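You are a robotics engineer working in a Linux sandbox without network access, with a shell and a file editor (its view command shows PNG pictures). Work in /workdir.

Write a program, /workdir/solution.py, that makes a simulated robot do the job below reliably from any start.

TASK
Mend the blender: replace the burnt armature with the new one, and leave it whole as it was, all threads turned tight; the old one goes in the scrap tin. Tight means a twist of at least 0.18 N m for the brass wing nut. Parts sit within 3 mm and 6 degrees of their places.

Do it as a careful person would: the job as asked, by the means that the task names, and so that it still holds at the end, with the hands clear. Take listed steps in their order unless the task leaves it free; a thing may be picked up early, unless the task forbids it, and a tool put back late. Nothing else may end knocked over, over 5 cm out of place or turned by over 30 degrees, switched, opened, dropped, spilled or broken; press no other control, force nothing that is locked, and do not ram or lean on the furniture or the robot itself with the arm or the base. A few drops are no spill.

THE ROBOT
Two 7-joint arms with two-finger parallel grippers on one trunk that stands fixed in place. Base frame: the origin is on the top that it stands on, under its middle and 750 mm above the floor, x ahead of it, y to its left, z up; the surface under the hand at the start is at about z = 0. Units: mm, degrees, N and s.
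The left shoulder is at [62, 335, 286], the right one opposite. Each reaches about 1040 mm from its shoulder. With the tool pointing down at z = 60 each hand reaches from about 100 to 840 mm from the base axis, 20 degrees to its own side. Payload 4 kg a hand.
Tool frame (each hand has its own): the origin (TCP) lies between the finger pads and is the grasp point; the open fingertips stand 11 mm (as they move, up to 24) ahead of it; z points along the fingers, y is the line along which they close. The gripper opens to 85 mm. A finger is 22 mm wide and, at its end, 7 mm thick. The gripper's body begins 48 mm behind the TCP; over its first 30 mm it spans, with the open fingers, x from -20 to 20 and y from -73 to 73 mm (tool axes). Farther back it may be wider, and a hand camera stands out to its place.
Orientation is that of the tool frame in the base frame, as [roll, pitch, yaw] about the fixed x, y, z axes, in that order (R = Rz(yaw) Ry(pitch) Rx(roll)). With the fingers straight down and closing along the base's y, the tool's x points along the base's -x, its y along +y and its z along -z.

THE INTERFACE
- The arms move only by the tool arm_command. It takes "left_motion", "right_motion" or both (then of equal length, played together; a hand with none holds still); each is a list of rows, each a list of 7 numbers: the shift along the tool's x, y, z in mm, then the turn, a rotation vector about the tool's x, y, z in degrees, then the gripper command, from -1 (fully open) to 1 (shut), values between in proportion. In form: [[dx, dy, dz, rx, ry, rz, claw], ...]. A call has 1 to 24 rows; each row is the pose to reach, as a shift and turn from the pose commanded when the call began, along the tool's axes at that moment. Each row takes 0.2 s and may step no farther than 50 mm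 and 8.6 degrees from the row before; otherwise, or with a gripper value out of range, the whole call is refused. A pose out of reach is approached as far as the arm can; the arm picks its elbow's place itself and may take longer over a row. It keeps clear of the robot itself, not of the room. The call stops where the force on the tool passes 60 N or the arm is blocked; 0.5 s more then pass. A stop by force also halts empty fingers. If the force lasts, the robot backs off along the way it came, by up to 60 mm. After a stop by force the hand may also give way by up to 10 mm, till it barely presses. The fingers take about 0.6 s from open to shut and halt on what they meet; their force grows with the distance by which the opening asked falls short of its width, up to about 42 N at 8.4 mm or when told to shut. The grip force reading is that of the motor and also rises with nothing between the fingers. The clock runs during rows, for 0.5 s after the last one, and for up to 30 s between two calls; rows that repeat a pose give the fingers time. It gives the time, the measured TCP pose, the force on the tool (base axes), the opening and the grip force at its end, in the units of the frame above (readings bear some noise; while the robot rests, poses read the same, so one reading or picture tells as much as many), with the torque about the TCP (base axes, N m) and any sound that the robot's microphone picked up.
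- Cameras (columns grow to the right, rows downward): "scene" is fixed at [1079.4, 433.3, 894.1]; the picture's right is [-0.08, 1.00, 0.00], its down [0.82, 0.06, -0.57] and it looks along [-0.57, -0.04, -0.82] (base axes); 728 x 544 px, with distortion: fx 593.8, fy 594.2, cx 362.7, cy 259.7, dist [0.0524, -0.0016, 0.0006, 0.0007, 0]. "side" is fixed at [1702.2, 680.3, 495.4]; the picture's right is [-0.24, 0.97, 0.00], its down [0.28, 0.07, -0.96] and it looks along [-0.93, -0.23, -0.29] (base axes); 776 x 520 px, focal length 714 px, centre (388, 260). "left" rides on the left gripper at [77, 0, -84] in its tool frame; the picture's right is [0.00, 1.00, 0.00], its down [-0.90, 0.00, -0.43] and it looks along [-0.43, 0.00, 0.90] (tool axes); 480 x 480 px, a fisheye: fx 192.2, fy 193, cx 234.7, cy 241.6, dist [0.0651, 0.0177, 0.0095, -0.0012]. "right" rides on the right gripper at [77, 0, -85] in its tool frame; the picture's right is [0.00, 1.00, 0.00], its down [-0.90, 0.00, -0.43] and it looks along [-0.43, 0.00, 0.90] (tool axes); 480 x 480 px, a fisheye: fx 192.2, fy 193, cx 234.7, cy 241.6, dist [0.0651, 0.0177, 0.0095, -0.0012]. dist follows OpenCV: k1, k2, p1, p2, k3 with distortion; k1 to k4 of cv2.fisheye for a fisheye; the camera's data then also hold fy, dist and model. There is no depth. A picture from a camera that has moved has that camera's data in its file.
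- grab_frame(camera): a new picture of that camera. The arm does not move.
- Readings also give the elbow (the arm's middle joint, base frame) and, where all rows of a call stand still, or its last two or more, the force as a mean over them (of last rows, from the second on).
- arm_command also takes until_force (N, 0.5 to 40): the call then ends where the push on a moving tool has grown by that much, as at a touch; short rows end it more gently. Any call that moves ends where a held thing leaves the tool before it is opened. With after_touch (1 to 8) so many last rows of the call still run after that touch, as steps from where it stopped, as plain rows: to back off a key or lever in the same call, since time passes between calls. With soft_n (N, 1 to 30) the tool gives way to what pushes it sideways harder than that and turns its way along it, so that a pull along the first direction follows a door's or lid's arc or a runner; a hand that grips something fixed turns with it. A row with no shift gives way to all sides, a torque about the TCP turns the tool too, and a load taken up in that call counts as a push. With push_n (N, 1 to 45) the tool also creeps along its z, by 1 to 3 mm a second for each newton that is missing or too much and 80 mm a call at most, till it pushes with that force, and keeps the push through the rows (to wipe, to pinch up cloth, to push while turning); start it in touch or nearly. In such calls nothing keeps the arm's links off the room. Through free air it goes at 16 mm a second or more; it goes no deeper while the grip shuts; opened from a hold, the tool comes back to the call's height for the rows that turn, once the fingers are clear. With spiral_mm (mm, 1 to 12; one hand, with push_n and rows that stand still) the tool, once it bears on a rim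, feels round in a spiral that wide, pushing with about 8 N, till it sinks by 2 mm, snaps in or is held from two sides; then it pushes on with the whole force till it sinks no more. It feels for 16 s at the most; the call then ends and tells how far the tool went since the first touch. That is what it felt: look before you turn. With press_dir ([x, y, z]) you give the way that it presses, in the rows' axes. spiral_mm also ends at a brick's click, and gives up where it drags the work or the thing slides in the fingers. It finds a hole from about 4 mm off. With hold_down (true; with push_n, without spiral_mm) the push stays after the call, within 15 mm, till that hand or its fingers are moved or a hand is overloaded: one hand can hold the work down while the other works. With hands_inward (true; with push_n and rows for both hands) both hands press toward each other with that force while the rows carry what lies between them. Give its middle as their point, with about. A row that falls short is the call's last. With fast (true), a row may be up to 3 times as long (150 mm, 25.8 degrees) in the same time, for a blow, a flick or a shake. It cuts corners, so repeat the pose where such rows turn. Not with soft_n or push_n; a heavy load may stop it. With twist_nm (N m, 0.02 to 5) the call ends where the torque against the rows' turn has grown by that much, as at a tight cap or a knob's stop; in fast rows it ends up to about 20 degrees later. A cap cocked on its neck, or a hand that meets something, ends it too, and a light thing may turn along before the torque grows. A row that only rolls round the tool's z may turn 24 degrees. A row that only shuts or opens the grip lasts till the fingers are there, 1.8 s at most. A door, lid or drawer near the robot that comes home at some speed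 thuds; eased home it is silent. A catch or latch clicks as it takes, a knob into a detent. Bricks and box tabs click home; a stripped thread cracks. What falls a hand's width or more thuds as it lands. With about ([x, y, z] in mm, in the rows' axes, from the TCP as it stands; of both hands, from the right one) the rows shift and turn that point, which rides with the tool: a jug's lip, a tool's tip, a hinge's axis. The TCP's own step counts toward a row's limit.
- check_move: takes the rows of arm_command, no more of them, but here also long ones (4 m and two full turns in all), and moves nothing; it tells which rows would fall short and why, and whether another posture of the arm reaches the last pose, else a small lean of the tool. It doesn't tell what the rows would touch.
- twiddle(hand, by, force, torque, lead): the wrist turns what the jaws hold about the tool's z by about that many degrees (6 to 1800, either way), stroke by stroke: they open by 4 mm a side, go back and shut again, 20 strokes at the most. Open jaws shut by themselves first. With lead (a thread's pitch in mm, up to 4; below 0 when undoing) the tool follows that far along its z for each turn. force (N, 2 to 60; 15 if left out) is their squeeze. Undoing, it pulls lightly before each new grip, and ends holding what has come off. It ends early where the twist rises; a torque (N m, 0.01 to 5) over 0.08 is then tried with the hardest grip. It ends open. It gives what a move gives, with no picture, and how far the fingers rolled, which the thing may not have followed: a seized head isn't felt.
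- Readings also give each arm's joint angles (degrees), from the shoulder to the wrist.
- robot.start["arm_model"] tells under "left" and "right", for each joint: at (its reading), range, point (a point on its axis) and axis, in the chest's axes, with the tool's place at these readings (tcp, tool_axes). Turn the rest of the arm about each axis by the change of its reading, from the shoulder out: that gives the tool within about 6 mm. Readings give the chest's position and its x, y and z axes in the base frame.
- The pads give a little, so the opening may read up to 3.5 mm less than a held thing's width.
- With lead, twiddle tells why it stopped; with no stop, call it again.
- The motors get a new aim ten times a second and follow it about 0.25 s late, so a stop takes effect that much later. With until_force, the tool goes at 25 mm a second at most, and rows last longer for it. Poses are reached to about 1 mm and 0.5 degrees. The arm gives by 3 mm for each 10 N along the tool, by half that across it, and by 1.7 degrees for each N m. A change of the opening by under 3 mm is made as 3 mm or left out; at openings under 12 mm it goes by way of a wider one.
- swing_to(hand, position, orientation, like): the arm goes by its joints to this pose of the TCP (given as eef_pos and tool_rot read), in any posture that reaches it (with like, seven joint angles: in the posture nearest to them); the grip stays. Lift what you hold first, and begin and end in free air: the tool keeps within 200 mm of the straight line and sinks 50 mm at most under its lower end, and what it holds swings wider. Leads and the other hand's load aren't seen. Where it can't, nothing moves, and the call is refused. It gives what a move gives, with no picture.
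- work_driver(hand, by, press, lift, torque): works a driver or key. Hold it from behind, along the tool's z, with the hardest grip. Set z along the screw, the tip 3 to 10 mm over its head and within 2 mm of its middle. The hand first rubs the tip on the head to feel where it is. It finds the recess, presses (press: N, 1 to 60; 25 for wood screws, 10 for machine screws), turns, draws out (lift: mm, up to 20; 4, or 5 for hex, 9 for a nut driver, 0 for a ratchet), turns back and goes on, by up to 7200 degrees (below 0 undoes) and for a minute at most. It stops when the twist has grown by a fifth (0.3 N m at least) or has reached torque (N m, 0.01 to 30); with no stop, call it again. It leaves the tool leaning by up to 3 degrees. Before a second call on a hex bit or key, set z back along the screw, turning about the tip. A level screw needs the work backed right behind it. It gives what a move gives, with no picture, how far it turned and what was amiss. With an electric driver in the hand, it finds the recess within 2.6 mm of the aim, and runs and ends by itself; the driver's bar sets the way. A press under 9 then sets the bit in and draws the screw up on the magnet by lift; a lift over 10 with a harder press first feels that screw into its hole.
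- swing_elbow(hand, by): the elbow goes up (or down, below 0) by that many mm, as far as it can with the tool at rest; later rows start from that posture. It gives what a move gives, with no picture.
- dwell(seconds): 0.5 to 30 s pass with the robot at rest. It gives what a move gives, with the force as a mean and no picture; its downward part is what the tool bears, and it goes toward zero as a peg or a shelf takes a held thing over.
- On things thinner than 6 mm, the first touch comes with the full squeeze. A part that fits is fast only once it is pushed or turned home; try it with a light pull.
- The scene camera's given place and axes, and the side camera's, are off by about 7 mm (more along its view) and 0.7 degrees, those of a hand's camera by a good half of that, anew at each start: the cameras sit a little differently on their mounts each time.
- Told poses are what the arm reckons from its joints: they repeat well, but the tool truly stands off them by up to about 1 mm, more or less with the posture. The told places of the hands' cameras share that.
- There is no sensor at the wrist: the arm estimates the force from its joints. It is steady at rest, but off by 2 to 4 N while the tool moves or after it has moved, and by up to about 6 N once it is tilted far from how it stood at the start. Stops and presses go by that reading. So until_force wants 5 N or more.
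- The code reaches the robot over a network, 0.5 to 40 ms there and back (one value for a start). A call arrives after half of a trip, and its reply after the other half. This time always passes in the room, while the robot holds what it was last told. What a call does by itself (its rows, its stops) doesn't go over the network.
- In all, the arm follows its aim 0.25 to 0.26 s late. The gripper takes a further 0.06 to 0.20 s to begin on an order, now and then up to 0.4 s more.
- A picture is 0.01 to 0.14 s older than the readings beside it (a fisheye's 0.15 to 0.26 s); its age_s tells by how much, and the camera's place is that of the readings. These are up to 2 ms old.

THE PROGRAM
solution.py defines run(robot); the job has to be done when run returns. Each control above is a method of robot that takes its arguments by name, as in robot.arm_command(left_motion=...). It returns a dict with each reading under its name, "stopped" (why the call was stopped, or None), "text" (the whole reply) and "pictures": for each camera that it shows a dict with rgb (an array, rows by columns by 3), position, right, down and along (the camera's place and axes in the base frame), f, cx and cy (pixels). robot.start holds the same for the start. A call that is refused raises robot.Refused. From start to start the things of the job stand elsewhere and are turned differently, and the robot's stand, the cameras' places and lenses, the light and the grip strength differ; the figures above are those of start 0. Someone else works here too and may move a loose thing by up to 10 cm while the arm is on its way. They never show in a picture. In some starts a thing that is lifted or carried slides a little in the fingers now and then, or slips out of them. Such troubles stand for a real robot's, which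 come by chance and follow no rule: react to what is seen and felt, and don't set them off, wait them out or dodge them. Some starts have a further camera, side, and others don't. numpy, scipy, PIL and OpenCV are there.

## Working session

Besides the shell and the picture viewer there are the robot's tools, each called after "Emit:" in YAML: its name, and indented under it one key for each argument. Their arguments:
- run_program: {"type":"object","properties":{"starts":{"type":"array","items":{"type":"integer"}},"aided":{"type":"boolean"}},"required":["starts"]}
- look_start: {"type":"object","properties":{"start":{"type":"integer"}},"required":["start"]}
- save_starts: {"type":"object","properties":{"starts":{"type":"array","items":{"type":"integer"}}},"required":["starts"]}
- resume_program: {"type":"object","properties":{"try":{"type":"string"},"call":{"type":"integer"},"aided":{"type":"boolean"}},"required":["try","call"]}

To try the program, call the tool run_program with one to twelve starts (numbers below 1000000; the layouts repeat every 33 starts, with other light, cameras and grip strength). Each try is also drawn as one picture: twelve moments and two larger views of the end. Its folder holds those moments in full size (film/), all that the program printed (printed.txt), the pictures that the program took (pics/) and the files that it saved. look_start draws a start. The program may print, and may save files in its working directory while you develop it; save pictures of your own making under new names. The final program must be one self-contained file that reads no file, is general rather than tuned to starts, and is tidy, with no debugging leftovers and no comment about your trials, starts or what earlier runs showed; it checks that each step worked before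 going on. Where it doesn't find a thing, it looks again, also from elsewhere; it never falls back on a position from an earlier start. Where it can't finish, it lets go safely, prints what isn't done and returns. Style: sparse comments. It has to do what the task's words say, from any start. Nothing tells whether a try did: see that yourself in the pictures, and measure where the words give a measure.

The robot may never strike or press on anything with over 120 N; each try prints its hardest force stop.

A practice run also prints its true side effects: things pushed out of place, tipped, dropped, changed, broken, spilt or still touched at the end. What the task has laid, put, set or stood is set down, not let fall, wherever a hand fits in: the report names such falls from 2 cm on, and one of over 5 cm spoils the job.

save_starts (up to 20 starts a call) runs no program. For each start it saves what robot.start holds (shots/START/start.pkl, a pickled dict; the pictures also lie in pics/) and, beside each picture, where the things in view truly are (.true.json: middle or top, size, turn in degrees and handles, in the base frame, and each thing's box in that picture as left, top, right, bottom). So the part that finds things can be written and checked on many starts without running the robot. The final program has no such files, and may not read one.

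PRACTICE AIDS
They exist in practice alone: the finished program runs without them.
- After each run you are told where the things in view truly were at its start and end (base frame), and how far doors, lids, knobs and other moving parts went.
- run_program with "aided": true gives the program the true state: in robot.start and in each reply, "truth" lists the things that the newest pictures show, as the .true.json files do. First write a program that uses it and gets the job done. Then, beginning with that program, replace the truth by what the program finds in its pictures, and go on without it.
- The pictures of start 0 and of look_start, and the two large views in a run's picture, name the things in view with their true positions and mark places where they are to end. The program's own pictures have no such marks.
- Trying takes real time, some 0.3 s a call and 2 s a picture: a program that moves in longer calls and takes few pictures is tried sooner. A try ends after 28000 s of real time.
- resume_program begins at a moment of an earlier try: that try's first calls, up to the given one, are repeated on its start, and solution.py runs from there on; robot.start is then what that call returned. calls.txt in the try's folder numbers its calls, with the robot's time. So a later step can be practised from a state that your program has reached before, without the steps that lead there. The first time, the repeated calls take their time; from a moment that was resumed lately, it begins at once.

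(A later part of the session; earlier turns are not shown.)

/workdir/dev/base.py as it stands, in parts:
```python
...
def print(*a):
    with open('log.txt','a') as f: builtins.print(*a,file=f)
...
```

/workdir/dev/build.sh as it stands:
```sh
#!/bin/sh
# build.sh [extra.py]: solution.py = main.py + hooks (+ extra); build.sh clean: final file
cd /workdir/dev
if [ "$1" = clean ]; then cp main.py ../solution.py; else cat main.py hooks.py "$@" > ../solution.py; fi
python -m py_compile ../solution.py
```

```bash
cd /workdir; grep -n -A14 "> unscrew" runs/039_start1027/log.txt | cut -c1-150; echo; sed -n 400,427p runs/038_start1027/log.txt | cut -c1-170; cp dev/main.py dev/main_v8.py; cd dev && ./build.sh clean && wc -l ../solution.py
```

```text
62: 461.8    > unscrew second wing nut
63- 462.6      . #39 arm_c [617.8 518.8 199.9] y-135 F [ 0.4 -1.5 -0.1] Tz 0.12 w 21.6 g0 
64- 463.8      . #40 arm_c [617.8 518.7 199.9] y-135 F [ 0.4 -1.8  0.1] Tz 0.13 w 21.6 g0 
65- 464.7       . #41 arm_c [617.8 518.7 199.9] y-135 F [ 0.3 -1.8  0. ] Tz 0.15 w 21.6 g0 
66- 464.7       . pic 11
67- 464.7      = check_motor  True
68- 465.7      . #43 arm_c [617.8 518.7 199.9] y-135 F [ 0.4 -1.7  0. ] Tz 0.13 w 21.6 g0 
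69- 465.7      . pic 12
70- 465.7      = locate brass_on_steel [618.4 518.9 130. ] 3 0.25 <0.52 [620.1 520.6 130. ] 51.0>
71- 465.7     = wings second wing nut 51.00
72- 470.1     . #45 arm_c [618.2 518.9 173.3] y-286 F [-1.7 -1.2 -0.1] Tz 0.02 w 21.6 g0 
73- 471.6     . #46 arm_c [618.7 519.  156.5] y-286 F [-1.3 -1.   0.2] Tz 0.18 w 21.6 g0 
74- 472.7     . #47 arm_c [618.8 519.  156.6] y-286 F [-1.  -0.9  0.3] Tz 0.13 w 12.8 g31 
75- 473.7     . #48 arm_c [618.8 519.1 161.1] y-286 F [-1.3 -1.6 -1.5] Tz 0.03 w 12.8 g31 
76- 474.4     . #49 arm_c [618.8 518.8 156.9] y-286 F [-1.3 -1.4 -0.1] Tz 0.17 w 12.8 g31 

 532.0    . #284 arm_c [593.8 494.5 218.9] y-135 F [-1.2 -2.4 -5.2] Tz 0.07 w 8.0 g20 
 532.7    . #285 swing [594.3 495.  218.7] y-135 F [-1.  -2.4 -5. ] Tz 0.07 w 8.0 g21 
 533.7    . #286 arm_c [593.1 493.8 219.3] y-135 F [-1.  -1.7 -4.5] Tz 0.07 w 8.0 g21 
 537.8    . #287 arm_c [594.1 494.4 176.7] y-135 F [ 1.9 -1.7 -2.4] Tz 0.16 w 8.0 g21 STOP
 539.2    . #288 arm_c [594.4 494.1 176.6] y-135 F [ 1.5 -0.2 -1.9] Tz 0.09 w 8.0 g21 STOP
 540.7    . #289 arm_c [594.1 494.2 176.5] y-135 F [ 0.6  0.5 -2.5] Tz 0.08 w 8.0 g21 STOP
 542.9    . #290 arm_c [592.5 494.2 219. ] y-135 F [ 0.2 -1.2 -4.8] Tz -0.04 w 8.0 g21 
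 543.6    . #291 swing [593.5 494.1 218.7] y-135 F [ 0.4 -1.6 -4.2] Tz 0.03 w 8.0 g21 
 544.6    . #292 arm_c [595.4 495.6 218.7] y-135 F [ 0.6 -3.  -3.2] Tz 0.11 w 8.0 g21 
 548.7    . #293 arm_c [595.8 496.2 177.6] y-135 F [-1.4 -1.3 -1.8] Tz -0.02 w 8.0 g21 STOP
 550.2    . #294 arm_c [596.2 496.1 177.6] y-135 F [ 0.6 -1.9 -2.3] Tz 0.12 w 8.0 g22 STOP
 551.6    . #295 arm_c [595.9 496.7 177.5] y-135 F [-0.5 -0.9 -2.9] Tz 0.06 w 8.0 g21 STOP
 553.6    . #296 arm_c [595.7 495.9 218.7] y-135 F [ 2.2 -0.7 -4.9] Tz 0.01 w 8.0 g21 
 554.3    . #297 swing [595.7 495.7 218.4] y-135 F [ 1.8 -0.5 -5.2] Tz -0.01 w 8.0 g21 
 555.3    . #298 arm_c [595.6 493.5 219.2] y-135 F [ 1.6  0.  -4.4] Tz 0.08 w 8.0 g21 
 559.3    . #299 arm_c [596.  494.3 177.6] y-135 F [ 0.3 -1.5 -1.2] Tz 0.13 w 8.0 g22 STOP
 560.9    . #300 arm_c [595.7 494.3 177.5] y-135 F [-0.1 -1.7 -3.4] Tz 0.06 w 8.0 g21 STOP
 562.3    . #301 arm_c [595.5 494.8 177.3] y-135 F [-0.9 -1.4 -2.8] Tz 0.02 w 8.0 g21 STOP
 564.3    . #302 arm_c [595.1 494.6 218.9] y-135 F [ 0.  -2.4 -5.6] Tz 0.04 w 8.0 g20 
 565.0    . #303 swing [595.  494.4 218.6] y-135 F [ 0.  -2.4 -5.7] Tz 0.04 w 8.0 g21 
 566.0    . #304 arm_c [593.6 495.7 219.1] y-135 F [ 0.3 -2.6 -5.9] Tz 0.09 w 8.0 g21 
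 570.0    . #305 arm_c [593.9 496.  177.4] y-135 F [ 1.  -2.1 -2.2] Tz 0.14 w 8.0 g22 STOP
 571.5    . #306 arm_c [594.2 495.9 177.4] y-135 F [ 0.4 -1.1 -2.5] Tz 0.08 w 8.0 g21 STOP
 573.0    . #307 arm_c [594.1 495.8 177.3] y-135 F [ 1.6 -2.2 -2.8] Tz 0.02 w 8.0 g22 STOP
 575.0    . #308 arm_c [593.1 496.2 218.6] y-135 F [ 0.1 -1.7 -4.7] Tz 0.06 w 8.0 g22 
 575.8    . #309 swing [593.1 496.1 218.4] y-135 F [ 0.1 -1.6 -4.8] Tz 0.07 w 8.0 g21 
 576.7    . #310 arm_c [593.  492.6 219.4] y-135 F [ 0.  -1.5 -3.7] Tz 0.16 w 8.0 g21 
 580.8    . #311 arm_c [593.3 493.4 177.5] y-135 F [ 0.2 -1.7 -2.1] Tz 0.1 w 8.0 g21 STOP
1367 ../solution.py
```

Emit:
run_program:
  starts: [1036,1037,1038,1039,1040,1041,1042,1043,1044,1045,1046,1047]

```text
start 1036: the program ran to its end; ended at 1278 s after 659 calls; force stops 0; side effects: none; picture: runs/040_start1036/film.png
truly, at the start (base frame, mm): new armature middle [464.0, 254.0, 78.0], turned 15.0 degrees; cream cooling fan middle [595.0, 494.0, 106.0], turned 45.0 degrees; top bracket middle [595.0, 494.0, 108.0], turned 45.0 degrees; red water slinger middle [595.0, 494.0, 138.0], turned 45.0 degrees; black jar coupler middle [595.0, 494.0, 155.0], turned 45.0 degrees; brass wing nut middle [571.0, 470.0, 132.0], turned 45.0 degrees; brass wing nut middle [619.0, 518.0, 132.0], turned 45.0 degrees; burnt armature middle [595.0, 494.0, 90.0], turned 45.0 degrees; mixer tray top [771.0, 657.0, 4.0], turned 45.0 degrees; blender leaflet middle [373.0, 747.0, 133.0], turned 55.0 degrees; blender motor frame middle [595.0, 494.0, 69.0], turned 45.0 degrees
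truly, at the end (base frame, mm): new armature middle [595.0, 494.0, 90.0], turned 14.0 degrees; cream cooling fan middle [595.0, 494.0, 106.0], turned 47.0 degrees; top bracket middle [595.0, 494.0, 108.0], turned 45.0 degrees; red water slinger middle [595.0, 495.0, 138.0], turned 46.0 degrees; black jar coupler middle [596.0, 495.0, 155.0], turned 41.0 degrees; brass wing nut middle [570.0, 470.0, 132.0], turned -135.0 degrees; brass wing nut middle [618.0, 518.0, 132.0], turned 47.0 degrees; burnt armature middle [746.0, 653.0, 55.0], turned 40.0 degrees; mixer tray top [770.0, 656.0, 4.0], turned 47.0 degrees; blender motor frame middle [594.0, 494.0, 69.0], turned 45.0 degrees; scrap tin middle [770.0, 656.0, 40.0], turned 47.0 degrees; blender leaflet middle [373.0, 747.0, 133.0], turned 55.0 degrees; wooden armature block middle [463.0, 254.0, 12.0], turned 15.0 degrees
The blender is mended.

start 1037: the program ran to its end; ended at 1330 s after 692 calls; force stops 0; side effects: none; picture: runs/040_start1037/film.png
truly, at the start (base frame, mm): new armature middle [410.0, 353.0, 78.0], turned 47.0 degrees; cream cooling fan middle [595.0, 494.0, 106.0], turned 45.0 degrees; top bracket middle [595.0, 494.0, 108.0], turned 45.0 degrees; red water slinger middle [595.0, 494.0, 138.0], turned 45.0 degrees; black jar coupler middle [595.0, 494.0, 155.0], turned 45.0 degrees; brass wing nut middle [571.0, 470.0, 132.0], turned 45.0 degrees; brass wing nut middle [619.0, 518.0, 132.0], turned 45.0 degrees; burnt armature middle [595.0, 494.0, 90.0], turned 45.0 degrees; mixer tray top [771.0, 657.0, 4.0], turned 45.0 degrees; blender motor frame middle [595.0, 494.0, 69.0], turned 45.0 degrees; wooden armature block middle [410.0, 353.0,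 12.0], turned 47.0 degrees; blender leaflet middle [391.0, 791.0, 133.0], turned 34.0 degrees
truly, at the end (base frame, mm): new armature middle [595.0, 494.0, 90.0], turned 48.0 degrees; cream cooling fan middle [595.0, 494.0, 106.0], turned 47.0 degrees; top bracket middle [595.0, 495.0, 108.0], turned 45.0 degrees; red water slinger middle [595.0, 495.0, 138.0], turned 44.0 degrees; black jar coupler middle [596.0, 495.0, 155.0], turned 46.0 degrees; brass wing nut middle [571.0, 470.0, 132.0], turned 54.0 degrees; brass wing nut middle [619.0, 518.0, 132.0], turned 60.0 degrees; burnt armature middle [748.0, 653.0, 54.0], turned 40.0 degrees; mixer tray top [770.0, 656.0, 4.0], turned 47.0 degrees; blender motor frame middle [595.0, 494.0, 69.0], turned 45.0 degrees; scrap tin middle [770.0, 656.0, 40.0], turned 47.0 degrees; wooden armature block middle [410.0, 353.0, 12.0], turned 47.0 degrees; blender leaflet middle [391.0, 791.0, 133.0], turned 34.0 degrees
The blender is mended.

start 1038: the program ran to its end; ended at 1136 s after 600 calls; force stops 0; side effects: none; picture: runs/040_start1038/film.png
truly, at the start (base frame, mm): new armature middle [400.0, 338.0, 78.0], turned 79.0 degrees; cream cooling fan middle [595.0, 494.0, 106.0], turned 45.0 degrees; top bracket middle [595.0, 494.0, 108.0], turned 45.0 degrees; red water slinger middle [595.0, 494.0, 138.0], turned 45.0 degrees; black jar coupler middle [595.0, 494.0, 155.0], turned 45.0 degrees; brass wing nut middle [571.0, 470.0, 132.0], turned 45.0 degrees; brass wing nut middle [619.0, 518.0, 132.0], turned 45.0 degrees; burnt armature middle [595.0, 494.0, 90.0], turned 45.0 degrees; mixer tray top [771.0, 657.0, 4.0], turned 45.0 degrees; blender leaflet middle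 [385.0, 612.0, 133.0], turned 45.0 degrees; blender motor frame middle [595.0, 494.0, 69.0], turned 45.0 degrees; wooden armature block middle [400.0, 338.0, 12.0], turned 79.0 degrees
truly, at the end (base frame, mm): new armature middle [595.0, 494.0, 90.0], turned 79.0 degrees; cream cooling fan middle [595.0, 495.0, 106.0], turned 45.0 degrees; top bracket middle [595.0, 494.0, 108.0], turned 45.0 degrees; red water slinger middle [595.0, 495.0, 138.0], turned 45.0 degrees; black jar coupler middle [595.0, 495.0, 155.0], turned 45.0 degrees; brass wing nut middle [570.0, 470.0, 132.0], turned 44.0 degrees; brass wing nut middle [619.0, 518.0, 132.0], turned -135.0 degrees; burnt armature middle [752.0, 652.0, 53.0], turned 30.0 degrees; mixer tray top [770.0, 657.0, 4.0], turned 46.0 degrees; blender motor frame middle [595.0, 494.0, 69.0], turned 45.0 degrees; blender leaflet middle [385.0, 612.0, 133.0], turned 45.0 degrees; scrap tin middle [770.0, 657.0, 40.0], turned 46.0 degrees; wooden armature block middle [399.0, 338.0, 12.0], turned 79.0 degrees
The blender is mended.

start 1039: the program ran to its end; ended at 1149 s after 596 calls; force stops 0; side effects: none; picture: runs/040_start1039/film.png
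truly, at the start (base frame, mm): new armature middle [471.0, 243.0, 78.0], turned 60.0 degrees; cream cooling fan middle [595.0, 494.0, 106.0], turned 45.0 degrees; top bracket middle [595.0, 494.0, 108.0], turned 45.0 degrees; red water slinger middle [595.0, 494.0, 138.0], turned 45.0 degrees; black jar coupler middle [595.0, 494.0, 155.0], turned 45.0 degrees; brass wing nut middle [571.0, 470.0, 132.0], turned 45.0 degrees; brass wing nut middle [619.0, 518.0, 132.0], turned 45.0 degrees; burnt armature middle [595.0, 494.0, 90.0], turned 45.0 degrees; mixer tray top [771.0, 657.0, 4.0], turned 45.0 degrees; wooden armature block middle [471.0, 243.0, 12.0], turned 60.0 degrees; blender leaflet middle [508.0, 728.0, 133.0], turned 31.0 degrees; blender motor frame middle [595.0, 494.0, 69.0], turned 45.0 degrees
truly, at the end (base frame, mm): new armature middle [596.0, 495.0, 90.0], turned 59.0 degrees; cream cooling fan middle [595.0, 495.0, 106.0], turned 43.0 degrees; top bracket middle [595.0, 495.0, 108.0], turned 45.0 degrees; red water slinger middle [596.0, 495.0, 138.0], turned 33.0 degrees; black jar coupler middle [596.0, 495.0, 155.0], turned 45.0 degrees; brass wing nut middle [571.0, 470.0, 132.0], turned 49.0 degrees; brass wing nut middle [619.0, 518.0, 132.0], turned 52.0 degrees; burnt armature middle [750.0, 660.0, 52.0], turned 65.0 degrees; mixer tray top [766.0, 658.0, 4.0], turned 44.0 degrees; blender motor frame middle [595.0, 494.0, 69.0], turned 45.0 degrees; blender leaflet middle [508.0, 728.0, 133.0], turned 31.0 degrees; scrap tin middle [766.0, 658.0, 40.0], turned 44.0 degrees; wooden armature block middle [471.0, 243.0, 12.0], turned 60.0 degrees
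The blender is mended.

start 1040: the program ran to its end; ended at 1024 s after 530 calls; force stops 0; side effects: none; picture: runs/040_start1040/film.png
truly, at the start (base frame, mm): new armature middle [563.0, 306.0, 78.0], turned 29.0 degrees; cream cooling fan middle [595.0, 494.0, 106.0], turned 45.0 degrees; top bracket middle [595.0, 494.0, 108.0], turned 45.0 degrees; red water slinger middle [595.0, 494.0, 138.0], turned 45.0 degrees; black jar coupler middle [595.0, 494.0, 155.0], turned 45.0 degrees; brass wing nut middle [571.0, 470.0, 132.0], turned 45.0 degrees; brass wing nut middle [619.0, 518.0, 132.0], turned 45.0 degrees; burnt armature middle [595.0, 494.0, 90.0], turned 45.0 degrees; mixer tray top [771.0, 657.0, 4.0], turned 45.0 degrees; blender leaflet middle [400.0, 659.0, 133.0], turned 34.0 degrees; blender motor frame middle [595.0, 494.0, 69.0], turned 45.0 degrees; wooden armature block middle [563.0, 306.0, 12.0], turned 29.0 degrees
truly, at the end (base frame, mm): new armature middle [595.0, 495.0, 90.0], turned 31.0 degrees; cream cooling fan middle [595.0, 495.0, 106.0], turned 44.0 degrees; top bracket middle [594.0, 495.0, 108.0], turned 45.0 degrees; red water slinger middle [595.0, 495.0, 138.0], turned 45.0 degrees; black jar coupler middle [595.0, 495.0, 155.0], turned 45.0 degrees; brass wing nut middle [571.0, 470.0, 132.0], turned 46.0 degrees; brass wing nut middle [619.0, 518.0, 132.0], turned 48.0 degrees; burnt armature middle [750.0, 656.0, 53.0], turned 57.0 degrees; mixer tray top [768.0, 657.0, 4.0], turned 45.0 degrees; blender motor frame middle [595.0, 494.0, 69.0], turned 45.0 degrees; blender leaflet middle [400.0, 659.0, 133.0], turned 34.0 degrees; wooden armature block middle [562.0, 306.0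, 12.0], turned 29.0 degrees; scrap tin middle [768.0, 657.0, 40.0], turned 45.0 degrees
The blender is mended.

start 1041: the program ran to its end; ended at 1456 s after 726 calls; force stops 0; side effects: none; picture: runs/040_start1041/film.png
truly, at the start (base frame, mm): new armature middle [508.0, 256.0, 78.0], turned 36.0 degrees; cream cooling fan middle [595.0, 494.0, 106.0], turned 45.0 degrees; top bracket middle [595.0, 494.0, 108.0], turned 45.0 degrees; red water slinger middle [595.0, 494.0, 138.0], turned 45.0 degrees; black jar coupler middle [595.0, 494.0, 155.0], turned 45.0 degrees; brass wing nut middle [571.0, 470.0, 132.0], turned 45.0 degrees; brass wing nut middle [619.0, 518.0, 132.0], turned 45.0 degrees; burnt armature middle [595.0, 494.0, 90.0], turned 45.0 degrees; mixer tray top [771.0, 657.0, 4.0], turned 45.0 degrees; blender leaflet middle [396.0, 671.0, 133.0], turned 50.0 degrees; wooden armature block middle [508.0, 256.0, 12.0], turned 36.0 degrees; blender motor frame middle [595.0, 494.0, 69.0], turned 45.0 degrees
truly, at the end (base frame, mm): new armature middle [595.0, 494.0, 90.0], turned 35.0 degrees; cream cooling fan middle [595.0, 494.0, 106.0], turned 44.0 degrees; top bracket middle [595.0, 495.0, 108.0], turned -135.0 degrees; red water slinger middle [595.0, 495.0, 138.0], turned 45.0 degrees; black jar coupler middle [595.0, 495.0, 155.0], turned 45.0 degrees; brass wing nut middle [571.0, 470.0, 132.0], turned -127.0 degrees; brass wing nut middle [619.0, 518.0, 132.0], turned -125.0 degrees; burnt armature middle [747.0, 654.0, 55.0], turned 61.0 degrees; mixer tray top [770.0, 656.0, 4.0], turned 47.0 degrees; blender motor frame middle [595.0, 494.0, 69.0], turned 45.0 degrees; blender leaflet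 middle [396.0, 671.0, 133.0], turned 50.0 degrees; scrap tin middle [770.0, 656.0, 40.0], turned 47.0 degrees; wooden armature block middle [508.0, 257.0, 12.0], turned 36.0 degrees
The blender is mended.

start 1042: the program ran to its end; ended at 999 s after 533 calls; force stops 0; side effects: none; picture: runs/040_start1042/film.png
truly, at the start (base frame, mm): new armature middle [438.0, 292.0, 78.0], turned 15.0 degrees; cream cooling fan middle [595.0, 494.0, 106.0], turned 45.0 degrees; top bracket middle [595.0, 494.0, 108.0], turned 45.0 degrees; red water slinger middle [595.0, 494.0, 138.0], turned 45.0 degrees; black jar coupler middle [595.0, 494.0, 155.0], turned 45.0 degrees; brass wing nut middle [571.0, 470.0, 132.0], turned 45.0 degrees; brass wing nut middle [619.0, 518.0, 132.0], turned 45.0 degrees; burnt armature middle [595.0, 494.0, 90.0], turned 45.0 degrees; mixer tray top [771.0, 657.0, 4.0], turned 45.0 degrees; blender motor frame middle [595.0, 494.0, 69.0], turned 45.0 degrees; wooden armature block middle [438.0, 292.0, 12.0], turned 15.0 degrees; blender leaflet middle [384.0, 742.0, 133.0], turned 53.0 degrees
truly, at the end (base frame, mm): new armature middle [595.0, 495.0, 90.0], turned 13.0 degrees; cream cooling fan middle [595.0, 495.0, 106.0], turned 46.0 degrees; top bracket middle [594.0, 495.0, 108.0], turned 45.0 degrees; red water slinger middle [595.0, 495.0, 138.0], turned 45.0 degrees; black jar coupler middle [595.0, 496.0, 155.0], turned 45.0 degrees; brass wing nut middle [570.0, 471.0, 132.0], turned 52.0 degrees; brass wing nut middle [618.0, 519.0, 132.0], turned 53.0 degrees; burnt armature middle [748.0, 654.0, 54.0], turned 58.0 degrees; mixer tray top [770.0, 656.0, 4.0], turned 47.0 degrees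; blender motor frame middle [594.0, 495.0, 69.0], turned 45.0 degrees; scrap tin middle [770.0, 656.0, 40.0], turned 47.0 degrees; blender leaflet middle [384.0, 742.0, 133.0], turned 53.0 degrees; wooden armature block middle [438.0, 292.0, 12.0], turned 15.0 degrees
The blender is mended.

start 1043: the program ran to its end; ended at 1062 s after 566 calls; force stops 0; side effects: none; picture: runs/040_start1043/film.png
truly, at the start (base frame, mm): new armature middle [518.0, 237.0, 78.0], turned 41.0 degrees; cream cooling fan middle [595.0, 494.0, 106.0], turned 45.0 degrees; top bracket middle [595.0, 494.0, 108.0], turned 45.0 degrees; red water slinger middle [595.0, 494.0, 138.0], turned 45.0 degrees; black jar coupler middle [595.0, 494.0, 155.0], turned 45.0 degrees; brass wing nut middle [571.0, 470.0, 132.0], turned 45.0 degrees; brass wing nut middle [619.0, 518.0, 132.0], turned 45.0 degrees; burnt armature middle [595.0, 494.0, 90.0], turned 45.0 degrees; mixer tray top [771.0, 657.0, 4.0], turned 45.0 degrees; blender leaflet middle [337.0, 663.0, 133.0], turned 66.0 degrees; wooden armature block middle [518.0, 237.0, 12.0], turned 41.0 degrees
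truly, at the end (base frame, mm): new armature middle [595.0, 494.0, 90.0], turned 38.0 degrees; cream cooling fan middle [595.0, 494.0, 106.0], turned 46.0 degrees; top bracket middle [595.0, 495.0, 108.0], turned 44.0 degrees; red water slinger middle [595.0, 495.0, 138.0], turned 44.0 degrees; black jar coupler middle [596.0, 495.0, 155.0], turned 45.0 degrees; brass wing nut middle [571.0, 470.0, 132.0], turned 40.0 degrees; brass wing nut middle [619.0, 518.0, 132.0], turned 44.0 degrees; burnt armature middle [756.0, 650.0, 51.0], turned 55.0 degrees; mixer tray top [771.0, 657.0, 4.0], turned 45.0 degrees; blender motor frame middle [595.0, 494.0, 69.0], turned 45.0 degrees; scrap tin middle [771.0, 657.0, 40.0], turned 45.0 degrees; blender leaflet middle [337.0, 663.0, 133.0], turned 66.0 degrees; wooden armature block middle [517.0, 237.0, 12.0], turned 41.0 degrees
The blender is mended.

start 1044: the program ran to its end; ended at 1096 s after 592 calls; force stops 0; side effects: none; picture: runs/040_start1044/film.png
truly, at the start (base frame, mm): new armature middle [408.0, 347.0, 78.0], turned 72.0 degrees; cream cooling fan middle [595.0, 494.0, 106.0], turned 45.0 degrees; top bracket middle [595.0, 494.0, 108.0], turned 45.0 degrees; red water slinger middle [595.0, 494.0, 138.0], turned 45.0 degrees; black jar coupler middle [595.0, 494.0, 155.0], turned 45.0 degrees; brass wing nut middle [571.0, 470.0, 132.0], turned 45.0 degrees; brass wing nut middle [619.0, 518.0, 132.0], turned 45.0 degrees; burnt armature middle [595.0, 494.0, 90.0], turned 45.0 degrees; mixer tray top [771.0, 657.0, 4.0], turned 45.0 degrees; blender leaflet middle [471.0, 657.0, 133.0], turned 42.0 degrees; wooden armature block middle [408.0, 347.0, 12.0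], turned 72.0 degrees; blender motor frame middle [595.0, 494.0, 69.0], turned 45.0 degrees
truly, at the end (base frame, mm): new armature middle [595.0, 494.0, 90.0], turned 76.0 degrees; cream cooling fan middle [595.0, 495.0, 106.0], turned 44.0 degrees; top bracket middle [595.0, 495.0, 108.0], turned 45.0 degrees; red water slinger middle [595.0, 494.0, 138.0], turned 39.0 degrees; black jar coupler middle [596.0, 495.0, 155.0], turned 45.0 degrees; brass wing nut middle [571.0, 470.0, 132.0], turned 41.0 degrees; brass wing nut middle [619.0, 518.0, 132.0], turned 45.0 degrees; burnt armature middle [748.0, 654.0, 55.0], turned 43.0 degrees; mixer tray top [771.0, 657.0, 4.0], turned 46.0 degrees; blender motor frame middle [595.0, 494.0, 69.0], turned 45.0 degrees; blender leaflet middle [471.0, 657.0, 133.0], turned 42.0 degrees; scrap tin middle [771.0, 657.0, 40.0], turned 46.0 degrees; wooden armature block middle [408.0, 347.0, 12.0], turned 72.0 degrees
The blender is mended.

start 1045: the program ran to its end; ended at 1120 s after 593 calls; force stops 0; side effects: none; picture: runs/040_start1045/film.png
truly, at the start (base frame, mm): new armature middle [481.0, 320.0, 78.0], turned 38.0 degrees; cream cooling fan middle [595.0, 494.0, 106.0], turned 45.0 degrees; top bracket middle [595.0, 494.0, 108.0], turned 45.0 degrees; red water slinger middle [595.0, 494.0, 138.0], turned 45.0 degrees; black jar coupler middle [595.0, 494.0, 155.0], turned 45.0 degrees; brass wing nut middle [571.0, 470.0, 132.0], turned 45.0 degrees; brass wing nut middle [619.0, 518.0, 132.0], turned 45.0 degrees; burnt armature middle [595.0, 494.0, 90.0], turned 45.0 degrees; mixer tray top [771.0, 657.0, 4.0], turned 45.0 degrees; blender leaflet middle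 [398.0, 723.0, 133.0], turned 25.0 degrees; blender motor frame middle [595.0, 494.0, 69.0], turned 45.0 degrees; wooden armature block middle [481.0, 320.0, 12.0], turned 38.0 degrees
truly, at the end (base frame, mm): new armature middle [595.0, 495.0, 90.0], turned 37.0 degrees; cream cooling fan middle [595.0, 494.0, 106.0], turned 45.0 degrees; top bracket middle [595.0, 495.0, 108.0], turned 45.0 degrees; red water slinger middle [595.0, 494.0, 138.0], turned 44.0 degrees; black jar coupler middle [596.0, 495.0, 155.0], turned 45.0 degrees; brass wing nut middle [571.0, 470.0, 132.0], turned 64.0 degrees; brass wing nut middle [619.0, 518.0, 132.0], turned 44.0 degrees; burnt armature middle [751.0, 656.0, 53.0], turned 59.0 degrees; mixer tray top [771.0, 656.0, 4.0], turned 46.0 degrees; blender motor frame middle [595.0, 494.0, 69.0], turned 45.0 degrees; wooden armature block middle [481.0, 320.0, 12.0], turned 38.0 degrees; scrap tin middle [771.0, 656.0, 40.0], turned 46.0 degrees; blender leaflet middle [398.0, 723.0, 133.0], turned 25.0 degrees
The blender is mended.

start 1046: the program ran to its end; ended at 1262 s after 638 calls; force stops 1, the hardest at 60 N; side effects: none; picture: runs/040_start1046/film.png
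truly, at the start (base frame, mm): new armature middle [562.0, 294.0, 78.0], turned 44.0 degrees; cream cooling fan middle [595.0, 494.0, 106.0], turned 45.0 degrees; top bracket middle [595.0, 494.0, 108.0], turned 45.0 degrees; red water slinger middle [595.0, 494.0, 138.0], turned 45.0 degrees; black jar coupler middle [595.0, 494.0, 155.0], turned 45.0 degrees; brass wing nut middle [571.0, 470.0, 132.0], turned 45.0 degrees; brass wing nut middle [619.0, 518.0, 132.0], turned 45.0 degrees; burnt armature middle [595.0, 494.0, 90.0], turned 45.0 degrees; mixer tray top [771.0, 657.0, 4.0], turned 45.0 degrees; blender leaflet middle [367.0, 714.0, 133.0], turned 43.0 degrees; blender motor frame middle [595.0, 494.0, 69.0], turned 45.0 degrees
truly, at the end (base frame, mm): new armature middle [595.0, 494.0, 90.0], turned 44.0 degrees; cream cooling fan middle [595.0, 495.0, 106.0], turned 45.0 degrees; top bracket middle [594.0, 494.0, 108.0], turned 45.0 degrees; red water slinger middle [595.0, 494.0, 138.0], turned 45.0 degrees; black jar coupler middle [595.0, 495.0, 155.0], turned 45.0 degrees; brass wing nut middle [570.0, 470.0, 132.0], turned 52.0 degrees; brass wing nut middle [619.0, 518.0, 132.0], turned 53.0 degrees; burnt armature middle [745.0, 653.0, 56.0], turned 42.0 degrees; mixer tray top [770.0, 656.0, 4.0], turned 47.0 degrees; blender motor frame middle [595.0, 494.0, 69.0], turned 45.0 degrees; wooden armature block middle [561.0, 294.0, 12.0], turned 44.0 degrees; scrap tin middle [770.0, 656.0, 40.0], turned 47.0 degrees; blender leaflet middle [367.0, 714.0, 133.0], turned 43.0 degrees
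The blender is mended.

start 1047: the program ran to its end; ended at 1026 s after 546 calls; force stops 0; side effects: none; picture: runs/040_start1047/film.png
truly, at the start (base frame, mm): new armature middle [327.0, 400.0, 78.0], turned 73.0 degrees; cream cooling fan middle [595.0, 494.0, 106.0], turned 45.0 degrees; top bracket middle [595.0, 494.0, 108.0], turned 45.0 degrees; red water slinger middle [595.0, 494.0, 138.0], turned 45.0 degrees; black jar coupler middle [595.0, 494.0, 155.0], turned 45.0 degrees; brass wing nut middle [571.0, 470.0, 132.0], turned 45.0 degrees; brass wing nut middle [619.0, 518.0, 132.0], turned 45.0 degrees; burnt armature middle [595.0, 494.0, 90.0], turned 45.0 degrees; mixer tray top [771.0, 657.0, 4.0], turned 45.0 degrees; wooden armature block middle [327.0, 400.0, 12.0], turned 73.0 degrees
truly, at the end (base frame, mm): new armature middle [595.0, 495.0, 90.0], turned 75.0 degrees; cream cooling fan middle [595.0, 494.0, 106.0], turned 44.0 degrees; top bracket middle [595.0, 495.0, 108.0], turned 45.0 degrees; red water slinger middle [595.0, 495.0, 138.0], turned 45.0 degrees; black jar coupler middle [596.0, 495.0, 155.0], turned 45.0 degrees; brass wing nut middle [571.0, 470.0, 132.0], turned 53.0 degrees; brass wing nut middle [619.0, 518.0, 132.0], turned 60.0 degrees; burnt armature middle [743.0, 654.0, 56.0], turned 40.0 degrees; mixer tray top [770.0, 656.0, 4.0], turned 47.0 degrees; blender motor frame middle [595.0, 494.0, 69.0], turned 45.0 degrees; blender leaflet middle [495.0, 697.0, 133.0], turned 47.0 degrees; scrap tin middle [770.0, 656.0, 40.0], turned 47.0 degrees; wooden armature block middle [326.0, 400.0, 12.0], turned 73.0 degrees
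The blender is mended.
```

```bash
cd /workdir; python dev/t56.py 040; ls runs/040_start1046 | head; grep -v -E "^[0-9]+ [0-9.]+ s (arm_command|grab_frame|swing_to|swing_elbow|check_move)$" runs/040_start1046/calls.txt | head; cat dev/t56.py
```

```text
1036 SLIP@180 find@185 find@220 find@254 find@285
1037 SLIP@430 find@435 find@465 find@497 find@527
1038 find@391 find@421
1039 SLIP@474 find@479 find@510
1040
1041 SLIP@372 find@377 SLIP@407 find@412 find@448 find@483 find@616 find@646
1042
1043 SLIP@273 find@278
1044 SLIP@489 find@494
1045 find@471 find@502
1046 SLIP@246 find@252 find@289 find@322 find@356
1047
calls.txt
film
film.png
pics
printed.txt
solution.py
import json,glob,sys,numpy as np
for d in sorted(glob.glob(f'/workdir/runs/{sys.argv[1]}_start*')):
    ev=[]; F=sorted(glob.glob(d+'/pics/*_left.json')); P=np.array([json.load(open(f))['position'] for f in F]); off=np.median(P[2:6,2])-340
    for f,p in list(zip(F,P))[11:]:
        n=f.split('/')[-1][:3]; z=p[2]-off
        k='SLIP' if abs(z-260)<1.5 else 'find' if abs(z-240)<1.5 else 'motor' if abs(z-340)<1.5 else None
        if k: ev.append(f'{k}@{n}')
    print(d[-4:],*ev)
```

View /workdir/runs/040_start1046/film.png

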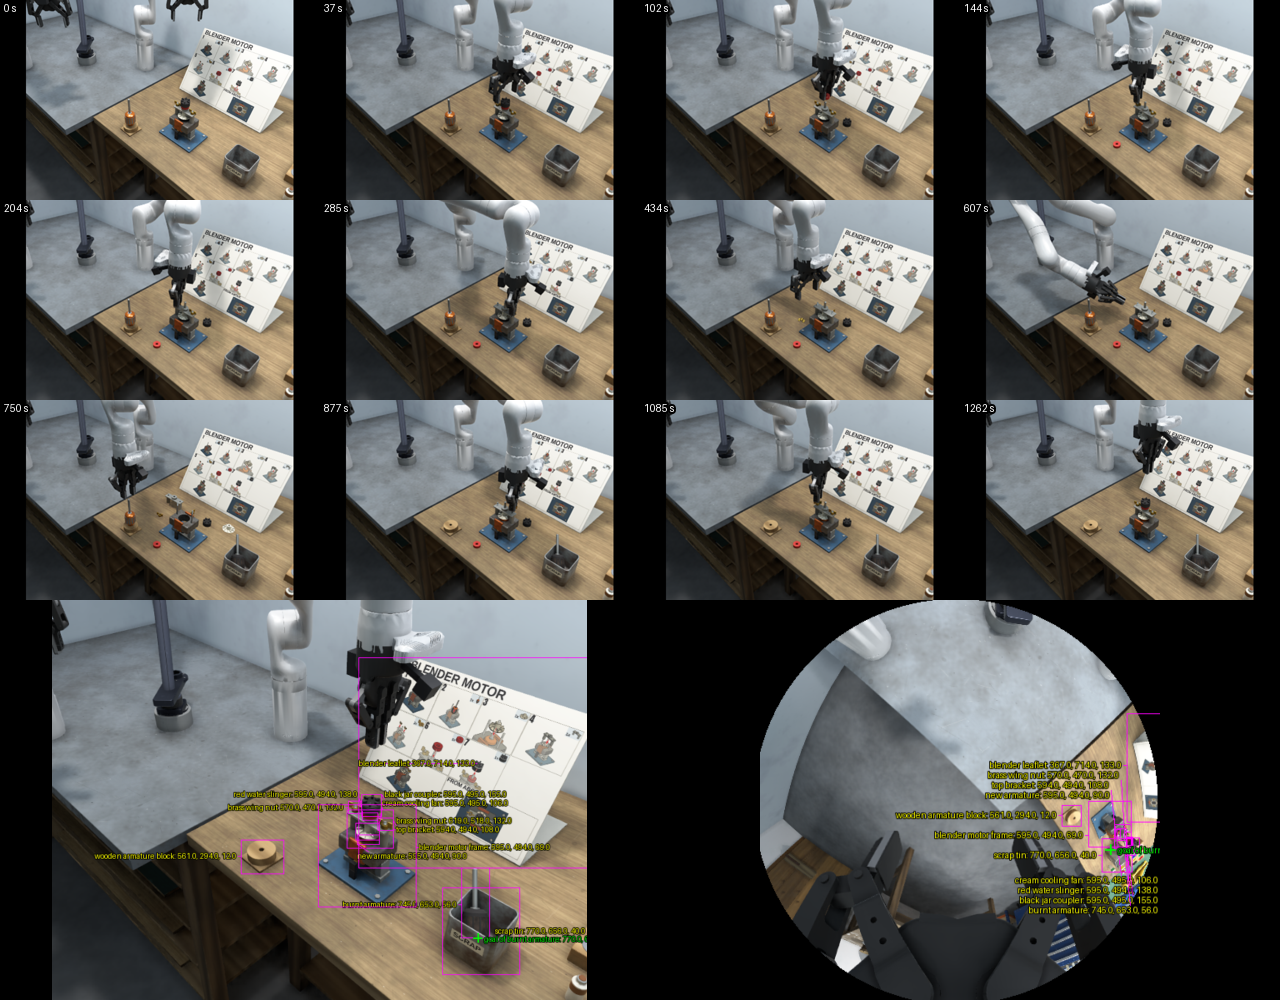

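View /workdir/runs/040_start1041/film.png

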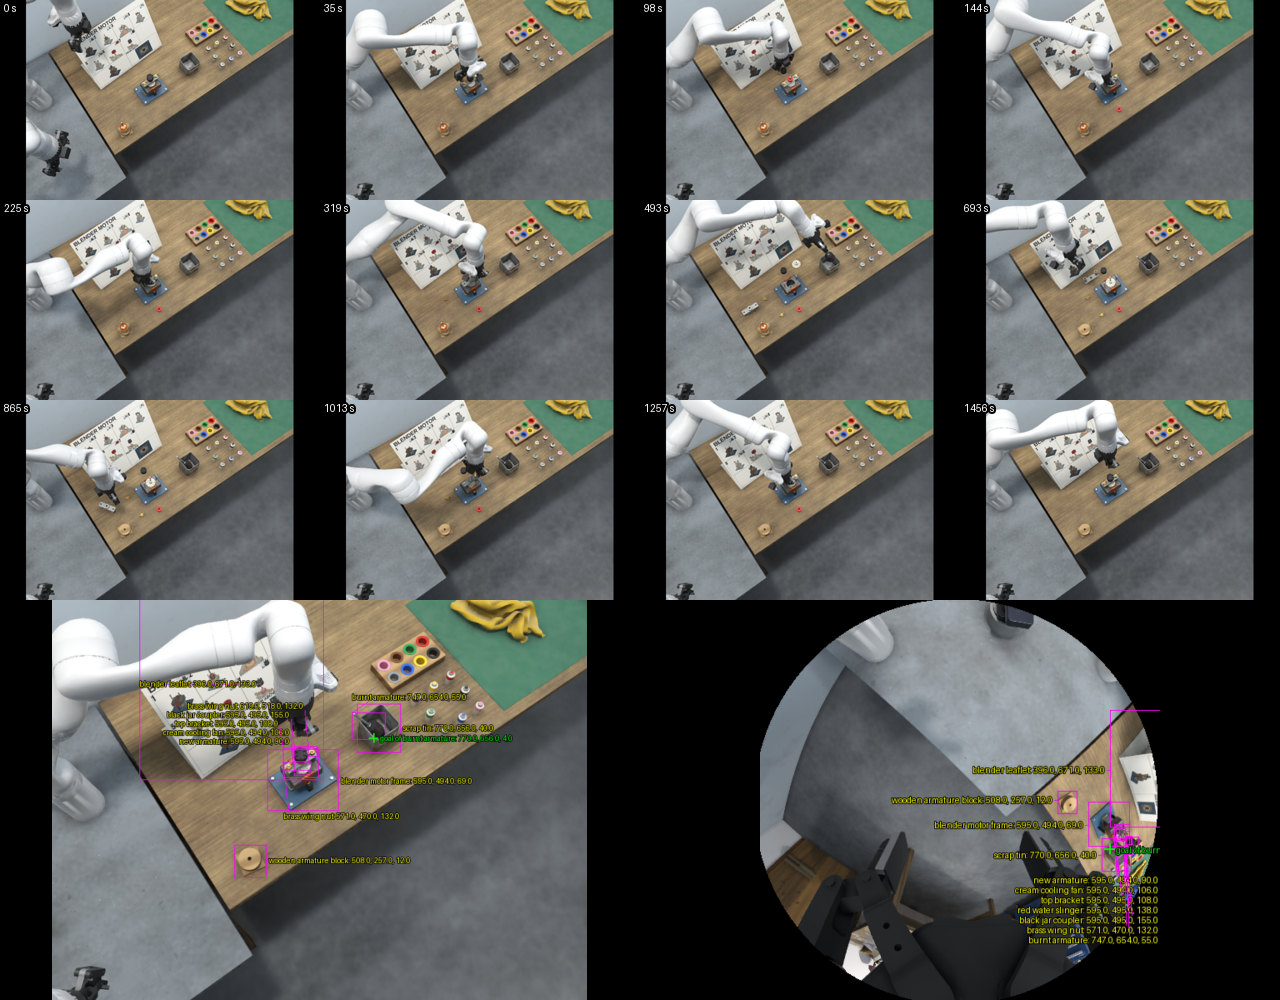

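```bash
cd /workdir; head -3 runs/040_start1046/calls.txt; awk 'NR>1{printf "%s:%s(%.1f) ", $1, substr($4,1,5), $2-p} {p=$2}' runs/040_start1046/calls.txt | tr ' ' '\n' | awk -F: '($1>=28&&$1<=60)||($1>=240&&$1<=385)||$1>=612' | tr '\n' ' '; echo; for s in 1040 1042 1047; do awk '{printf "%s:%s(%.1f)\n", $1, substr($4,1,5), $2-p; p=$2}' runs/040_start$s/calls.txt | tail -18 | tr '\n' ' '; echo; done
cat > solution.py <<'EOF'
def run(robot):
    s = robot.start
    print(s['t'], s['left_eef_pos'], s['left_tool_rot'], s['left_ft_force'], s['left_opening'], s.get('stopped'))
    print([l for l in s.get('text', '').split('\n') if 'stop' in l])
EOF
```

```text
1 3.0 s arm_command
2 5.3 s swing_to
3 8.2 s arm_command
28:arm_c(0.9) 29:grab_(0.0) 30:arm_c(19.4) 31:arm_c(1.0) 32:grab_(0.0) 33:arm_c(1.2) 34:arm_c(2.7) 35:arm_c(1.0) 36:grab_(0.0) 37:arm_c(2.2) 38:arm_c(1.6) 39:arm_c(3.5) 40:arm_c(1.4) 41:arm_c(1.2) 42:arm_c(1.2) 43:arm_c(3.3) 44:arm_c(1.0) 45:grab_(0.0) 46:arm_c(1.6) 47:arm_c(2.1) 48:arm_c(0.9) 49:grab_(0.1) 50:arm_c(2.4) 51:arm_c(1.9) 52:arm_c(0.9) 53:arm_c(4.4) 54:arm_c(0.9) 55:grab_(0.1) 56:arm_c(2.5) 57:arm_c(1.0) 58:arm_c(1.7) 59:arm_c(3.4) 60:arm_c(0.9) 240:arm_c(1.2) 241:arm_c(2.0) 242:arm_c(1.7) 243:arm_c(1.6) 244:swing(0.8) 245:arm_c(1.7) 246:arm_c(1.0) 247:grab_(0.0) 248:arm_c(9.2) 249:arm_c(0.9) 250:grab_(0.0) 251:arm_c(4.8) 252:arm_c(1.0) 253:grab_(0.0) 254:arm_c(5.0) 255:arm_c(0.9) 256:grab_(0.1) 257:arm_c(5.0) 258:swing(1.8) 259:swing(0.8) 260:arm_c(1.0) 261:grab_(0.0) 262:arm_c(3.9) 263:arm_c(3.5) 264:arm_c(3.1) 265:arm_c(1.4) 266:arm_c(2.3) 267:check(0.0) 268:arm_c(5.2) 269:swing(1.6) 270:swing(0.8) 271:arm_c(5.7) 272:arm_c(2.0) 273:arm_c(1.8) 274:arm_c(1.2) 275:swing(0.8) 276:arm_c(4.3) 277:arm_c(1.0) 278:grab_(0.0) 279:arm_c(8.9) 280:arm_c(0.9) 281:grab_(0.1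) 282:arm_c(5.0) 283:arm_c(0.9) 284:grab_(0.0) 285:arm_c(5.0) 286:arm_c(1.0) 287:grab_(0.0) 288:arm_c(4.8) 289:swing(1.7) 290:swing(0.9) 291:arm_c(0.9) 292:grab_(0.0) 293:arm_c(3.8) 294:arm_c(3.1) 295:arm_c(3.2) 296:arm_c(1.6) 297:arm_c(2.1) 298:check(0.1) 299:arm_c(5.4) 300:arm_c(5.1) 301:swing(1.9) 302:swing(0.8) 303:arm_c(5.6) 304:arm_c(2.0) 305:arm_c(1.9) 306:arm_c(1.1) 307:swing(0.8) 308:arm_c(4.4) 309:arm_c(0.9) 310:grab_(0.0) 311:arm_c(8.9) 312:arm_c(0.9) 313:grab_(0.0) 314:arm_c(4.8) 315:arm_c(1.0) 316:grab_(0.0) 317:arm_c(4.8) 318:arm_c(0.9) 319:grab_(0.1) 320:arm_c(4.7) 321:arm_c(1.0) 322:grab_(0.0) 323:arm_c(3.9) 324:arm_c(5.4) 325:arm_c(1.5) 326:arm_c(1.0) 327:grab_(0.0) 328:arm_c(3.2) 329:arm_c(1.3) 330:arm_c(3.2) 331:arm_c(2.5) 332:arm_c(1.0) 333:grab_(0.0) 334:arm_c(1.6) 335:arm_c(2.1) 336:arm_c(0.9) 337:grab_(0.1) 338:arm_c(2.5) 339:arm_c(2.0) 340:arm_c(0.9) 341:swing(0.8) 342:arm_c(3.3) 343:arm_c(0.9) 344:grab_(0.1) 345:arm_c(3.6) 346:arm_c(1.5) 347:arm_c(2.7) 348:arm_c(2.6) 349:arm_c(0.9) 350:grab_(0.0) 351:arm_c(1.8) 352:arm_c(2.1) 353:arm_c(0.9) 354:grab_(0.1) 355:arm_c(2.4) 356:arm_c(1.9) 357:arm_c(0.9) 358:arm_c(3.6) 359:arm_c(0.9) 360:grab_(0.1) 361:arm_c(2.9) 362:arm_c(1.0) 363:arm_c(4.9) 364:arm_c(3.7) 365:arm_c(0.9) 366:grab_(0.1) 367:arm_c(3.9) 368:arm_c(1.0) 369:grab_(0.0) 370:arm_c(2.2) 371:arm_c(2.9) 372:swing(0.7) 373:arm_c(2.6) 374:arm_c(0.9) 375:grab_(0.1) 376:arm_c(0.8) 377:arm_c(3.7) 378:arm_c(1.0) 379:grab_(0.0) 380:arm_c(1.0) 381:arm_c(2.7) 382:arm_c(2.1) 383:arm_c(2.9) 384:arm_c(3.6) 385:arm_c(0.9) 612:arm_c(1.0) 613:grab_(0.0) 614:arm_c(1.0) 615:arm_c(2.1) 616:arm_c(0.9) 617:arm_c(1.2) 618:arm_c(1.0) 619:grab_(0.0) 620:arm_c(4.6) 621:arm_c(0.9) 622:grab_(0.1) 623:arm_c(1.1) 624:arm_c(2.0) 625:arm_c(1.0) 626:arm_c(2.1) 627:arm_c(0.7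) 628:arm_c(1.9) 629:arm_c(1.7) 630:arm_c(0.8) 631:swing(0.7) 632:arm_c(1.2) 633:arm_c(2.0) 634:arm_c(1.3) 635:arm_c(5.0) 636:arm_c(0.9) 637:arm_c(1.0) 638:arm_c(1.9) 
513:arm_c(0.9) 514:grab_(0.1) 515:arm_c(1.2) 516:arm_c(2.0) 517:arm_c(1.3) 518:arm_c(1.7) 519:arm_c(0.8) 520:arm_c(0.7) 521:arm_c(2.1) 522:arm_c(0.8) 523:swing(0.8) 524:arm_c(1.1) 525:arm_c(2.0) 526:arm_c(1.4) 527:arm_c(5.1) 528:arm_c(1.0) 529:arm_c(0.9) 530:arm_c(1.9) 
516:arm_c(0.9) 517:grab_(0.0) 518:arm_c(1.2) 519:arm_c(2.2) 520:arm_c(0.9) 521:arm_c(1.7) 522:arm_c(0.8) 523:arm_c(0.7) 524:arm_c(2.1) 525:arm_c(0.7) 526:swing(0.8) 527:arm_c(1.1) 528:arm_c(2.2) 529:arm_c(1.4) 530:arm_c(4.8) 531:arm_c(0.9) 532:arm_c(0.9) 533:arm_c(1.9) 
529:arm_c(1.0) 530:grab_(0.0) 531:arm_c(4.5) 532:arm_c(1.0) 533:grab_(0.0) 534:arm_c(1.1) 535:arm_c(2.2) 536:arm_c(1.0) 537:arm_c(1.5) 538:arm_c(2.1) 539:arm_c(0.8) 540:swing(0.7) 541:arm_c(1.7) 542:arm_c(2.4) 543:arm_c(4.7) 544:arm_c(1.0) 545:arm_c(0.9) 546:arm_c(1.9) 
```

Emit:
resume_program:
  try: "040_start1046"
  call: 60

```text
start 1046: the program ran to its end; ended at 107 s after 0 calls; force stops 0; side effects: mixer slinger is still touched; picture: runs/041_start1046/film.png
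truly, at the start (base frame, mm): new armature middle [562.0, 294.0, 78.0], turned 44.0 degrees; cream cooling fan middle [595.0, 494.0, 106.0], turned 45.0 degrees; top bracket middle [595.0, 494.0, 108.0], turned 45.0 degrees; red water slinger middle [595.0, 494.0, 138.0], turned 45.0 degrees; black jar coupler middle [595.0, 494.0, 155.0], turned 45.0 degrees; brass wing nut middle [571.0, 470.0, 132.0], turned 45.0 degrees; brass wing nut middle [619.0, 518.0, 132.0], turned 45.0 degrees; burnt armature middle [595.0, 494.0, 90.0], turned 45.0 degrees; mixer tray top [771.0, 657.0, 4.0], turned 45.0 degrees; blender leaflet middle [367.0, 714.0, 133.0], turned 43.0 degrees; blender motor frame middle [595.0, 494.0, 69.0], turned 45.0 degrees
truly, at the end (base frame, mm): new armature middle [562.0, 294.0, 78.0], turned 44.0 degrees; cream cooling fan middle [595.0, 494.0, 106.0], turned 45.0 degrees; top bracket middle [595.0, 494.0, 108.0], turned 45.0 degrees; red water slinger middle [649.0, 395.0, 180.0], turned -45.0 degrees; black jar coupler middle [533.0, 595.0, 12.0], turned 135.0 degrees; brass wing nut middle [571.0, 470.0, 132.0], turned 45.0 degrees; brass wing nut middle [619.0, 518.0, 132.0], turned 45.0 degrees; burnt armature middle [594.0, 494.0, 90.0], turned 45.0 degrees; mixer tray top [771.0, 657.0, 4.0], turned 45.0 degrees; blender motor frame middle [595.0, 494.0, 69.0], turned 45.0 degrees; wooden armature block middle [562.0, 294.0, 12.0], turned 44.0 degrees; scrap tin middle [771.0, 657.0, 40.0], turned 45.0 degrees; blender leaflet middle [367.0, 714.0, 133.0], turned 43.0 degrees
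106.7 [649.3, 393.7, 200.0] [180.0, 0.1, -45.0] [-1.9, 0.9, 1.2] 28.1 None
[]
```

Emit:
resume_program:
  try: "040_start1046"
  call: 635

```text
start 1046: the program ran to its end; ended at 1265 s after 0 calls; force stops 0; side effects: mixer coupler is still touched; picture: runs/042_start1046/film.png
truly, at the start (base frame, mm): new armature middle [562.0, 294.0, 78.0], turned 44.0 degrees; cream cooling fan middle [595.0, 494.0, 106.0], turned 45.0 degrees; top bracket middle [595.0, 494.0, 108.0], turned 45.0 degrees; red water slinger middle [595.0, 494.0, 138.0], turned 45.0 degrees; black jar coupler middle [595.0, 494.0, 155.0], turned 45.0 degrees; brass wing nut middle [571.0, 470.0, 132.0], turned 45.0 degrees; brass wing nut middle [619.0, 518.0, 132.0], turned 45.0 degrees; burnt armature middle [595.0, 494.0, 90.0], turned 45.0 degrees; mixer tray top [771.0, 657.0, 4.0], turned 45.0 degrees; blender leaflet middle [367.0, 714.0, 133.0], turned 43.0 degrees; blender motor frame middle [595.0, 494.0, 69.0], turned 45.0 degrees
truly, at the end (base frame, mm): new armature middle [594.0, 494.0, 90.0], turned 39.0 degrees; cream cooling fan middle [594.0, 495.0, 106.0], turned 45.0 degrees; top bracket middle [594.0, 494.0, 108.0], turned 45.0 degrees; red water slinger middle [719.0, 455.0, 5.0], turned -44.0 degrees; black jar coupler middle [595.0, 494.0, 155.0], turned 45.0 degrees; brass wing nut middle [570.0, 470.0, 132.0], turned 47.0 degrees; brass wing nut middle [419.0, 286.0, 6.0], turned -69.0 degrees; burnt armature middle [747.0, 655.0, 55.0], turned 64.0 degrees; mixer tray top [771.0, 657.0, 4.0], turned 46.0 degrees; blender motor frame middle [595.0, 494.0, 69.0], turned 45.0 degrees; wooden armature block middle [561.0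, 294.0, 12.0], turned 44.0 degrees; scrap tin middle [771.0, 657.0, 40.0], turned 46.0 degrees; blender leaflet middle [367.0, 714.0, 133.0], turned 43.0 degrees; brown bottle fuse middle [860.0, 774.0, 25.0], turned 45.0 degrees; green bottle fuse middle [902.0, 731.0, 25.0], turned 45.0 degrees; grey bottle fuse middle [945.0, 689.0, 25.0], turned 45.0 degrees
1265.1 [595.3, 494.0, 190.8] [179.8, -0.4, 45.0] [0.0, -0.8, 3.2] 0.0 stopped in row 20 (left hand): the force on the tool changed by as much as was asked; the commanded pose now lies on the row's line, as far along as the tool got
["stopped in row 20 (left hand): the force on the tool changed by as much as was asked; the commanded pose now lies on the row's line, as far along as the tool got"]
```

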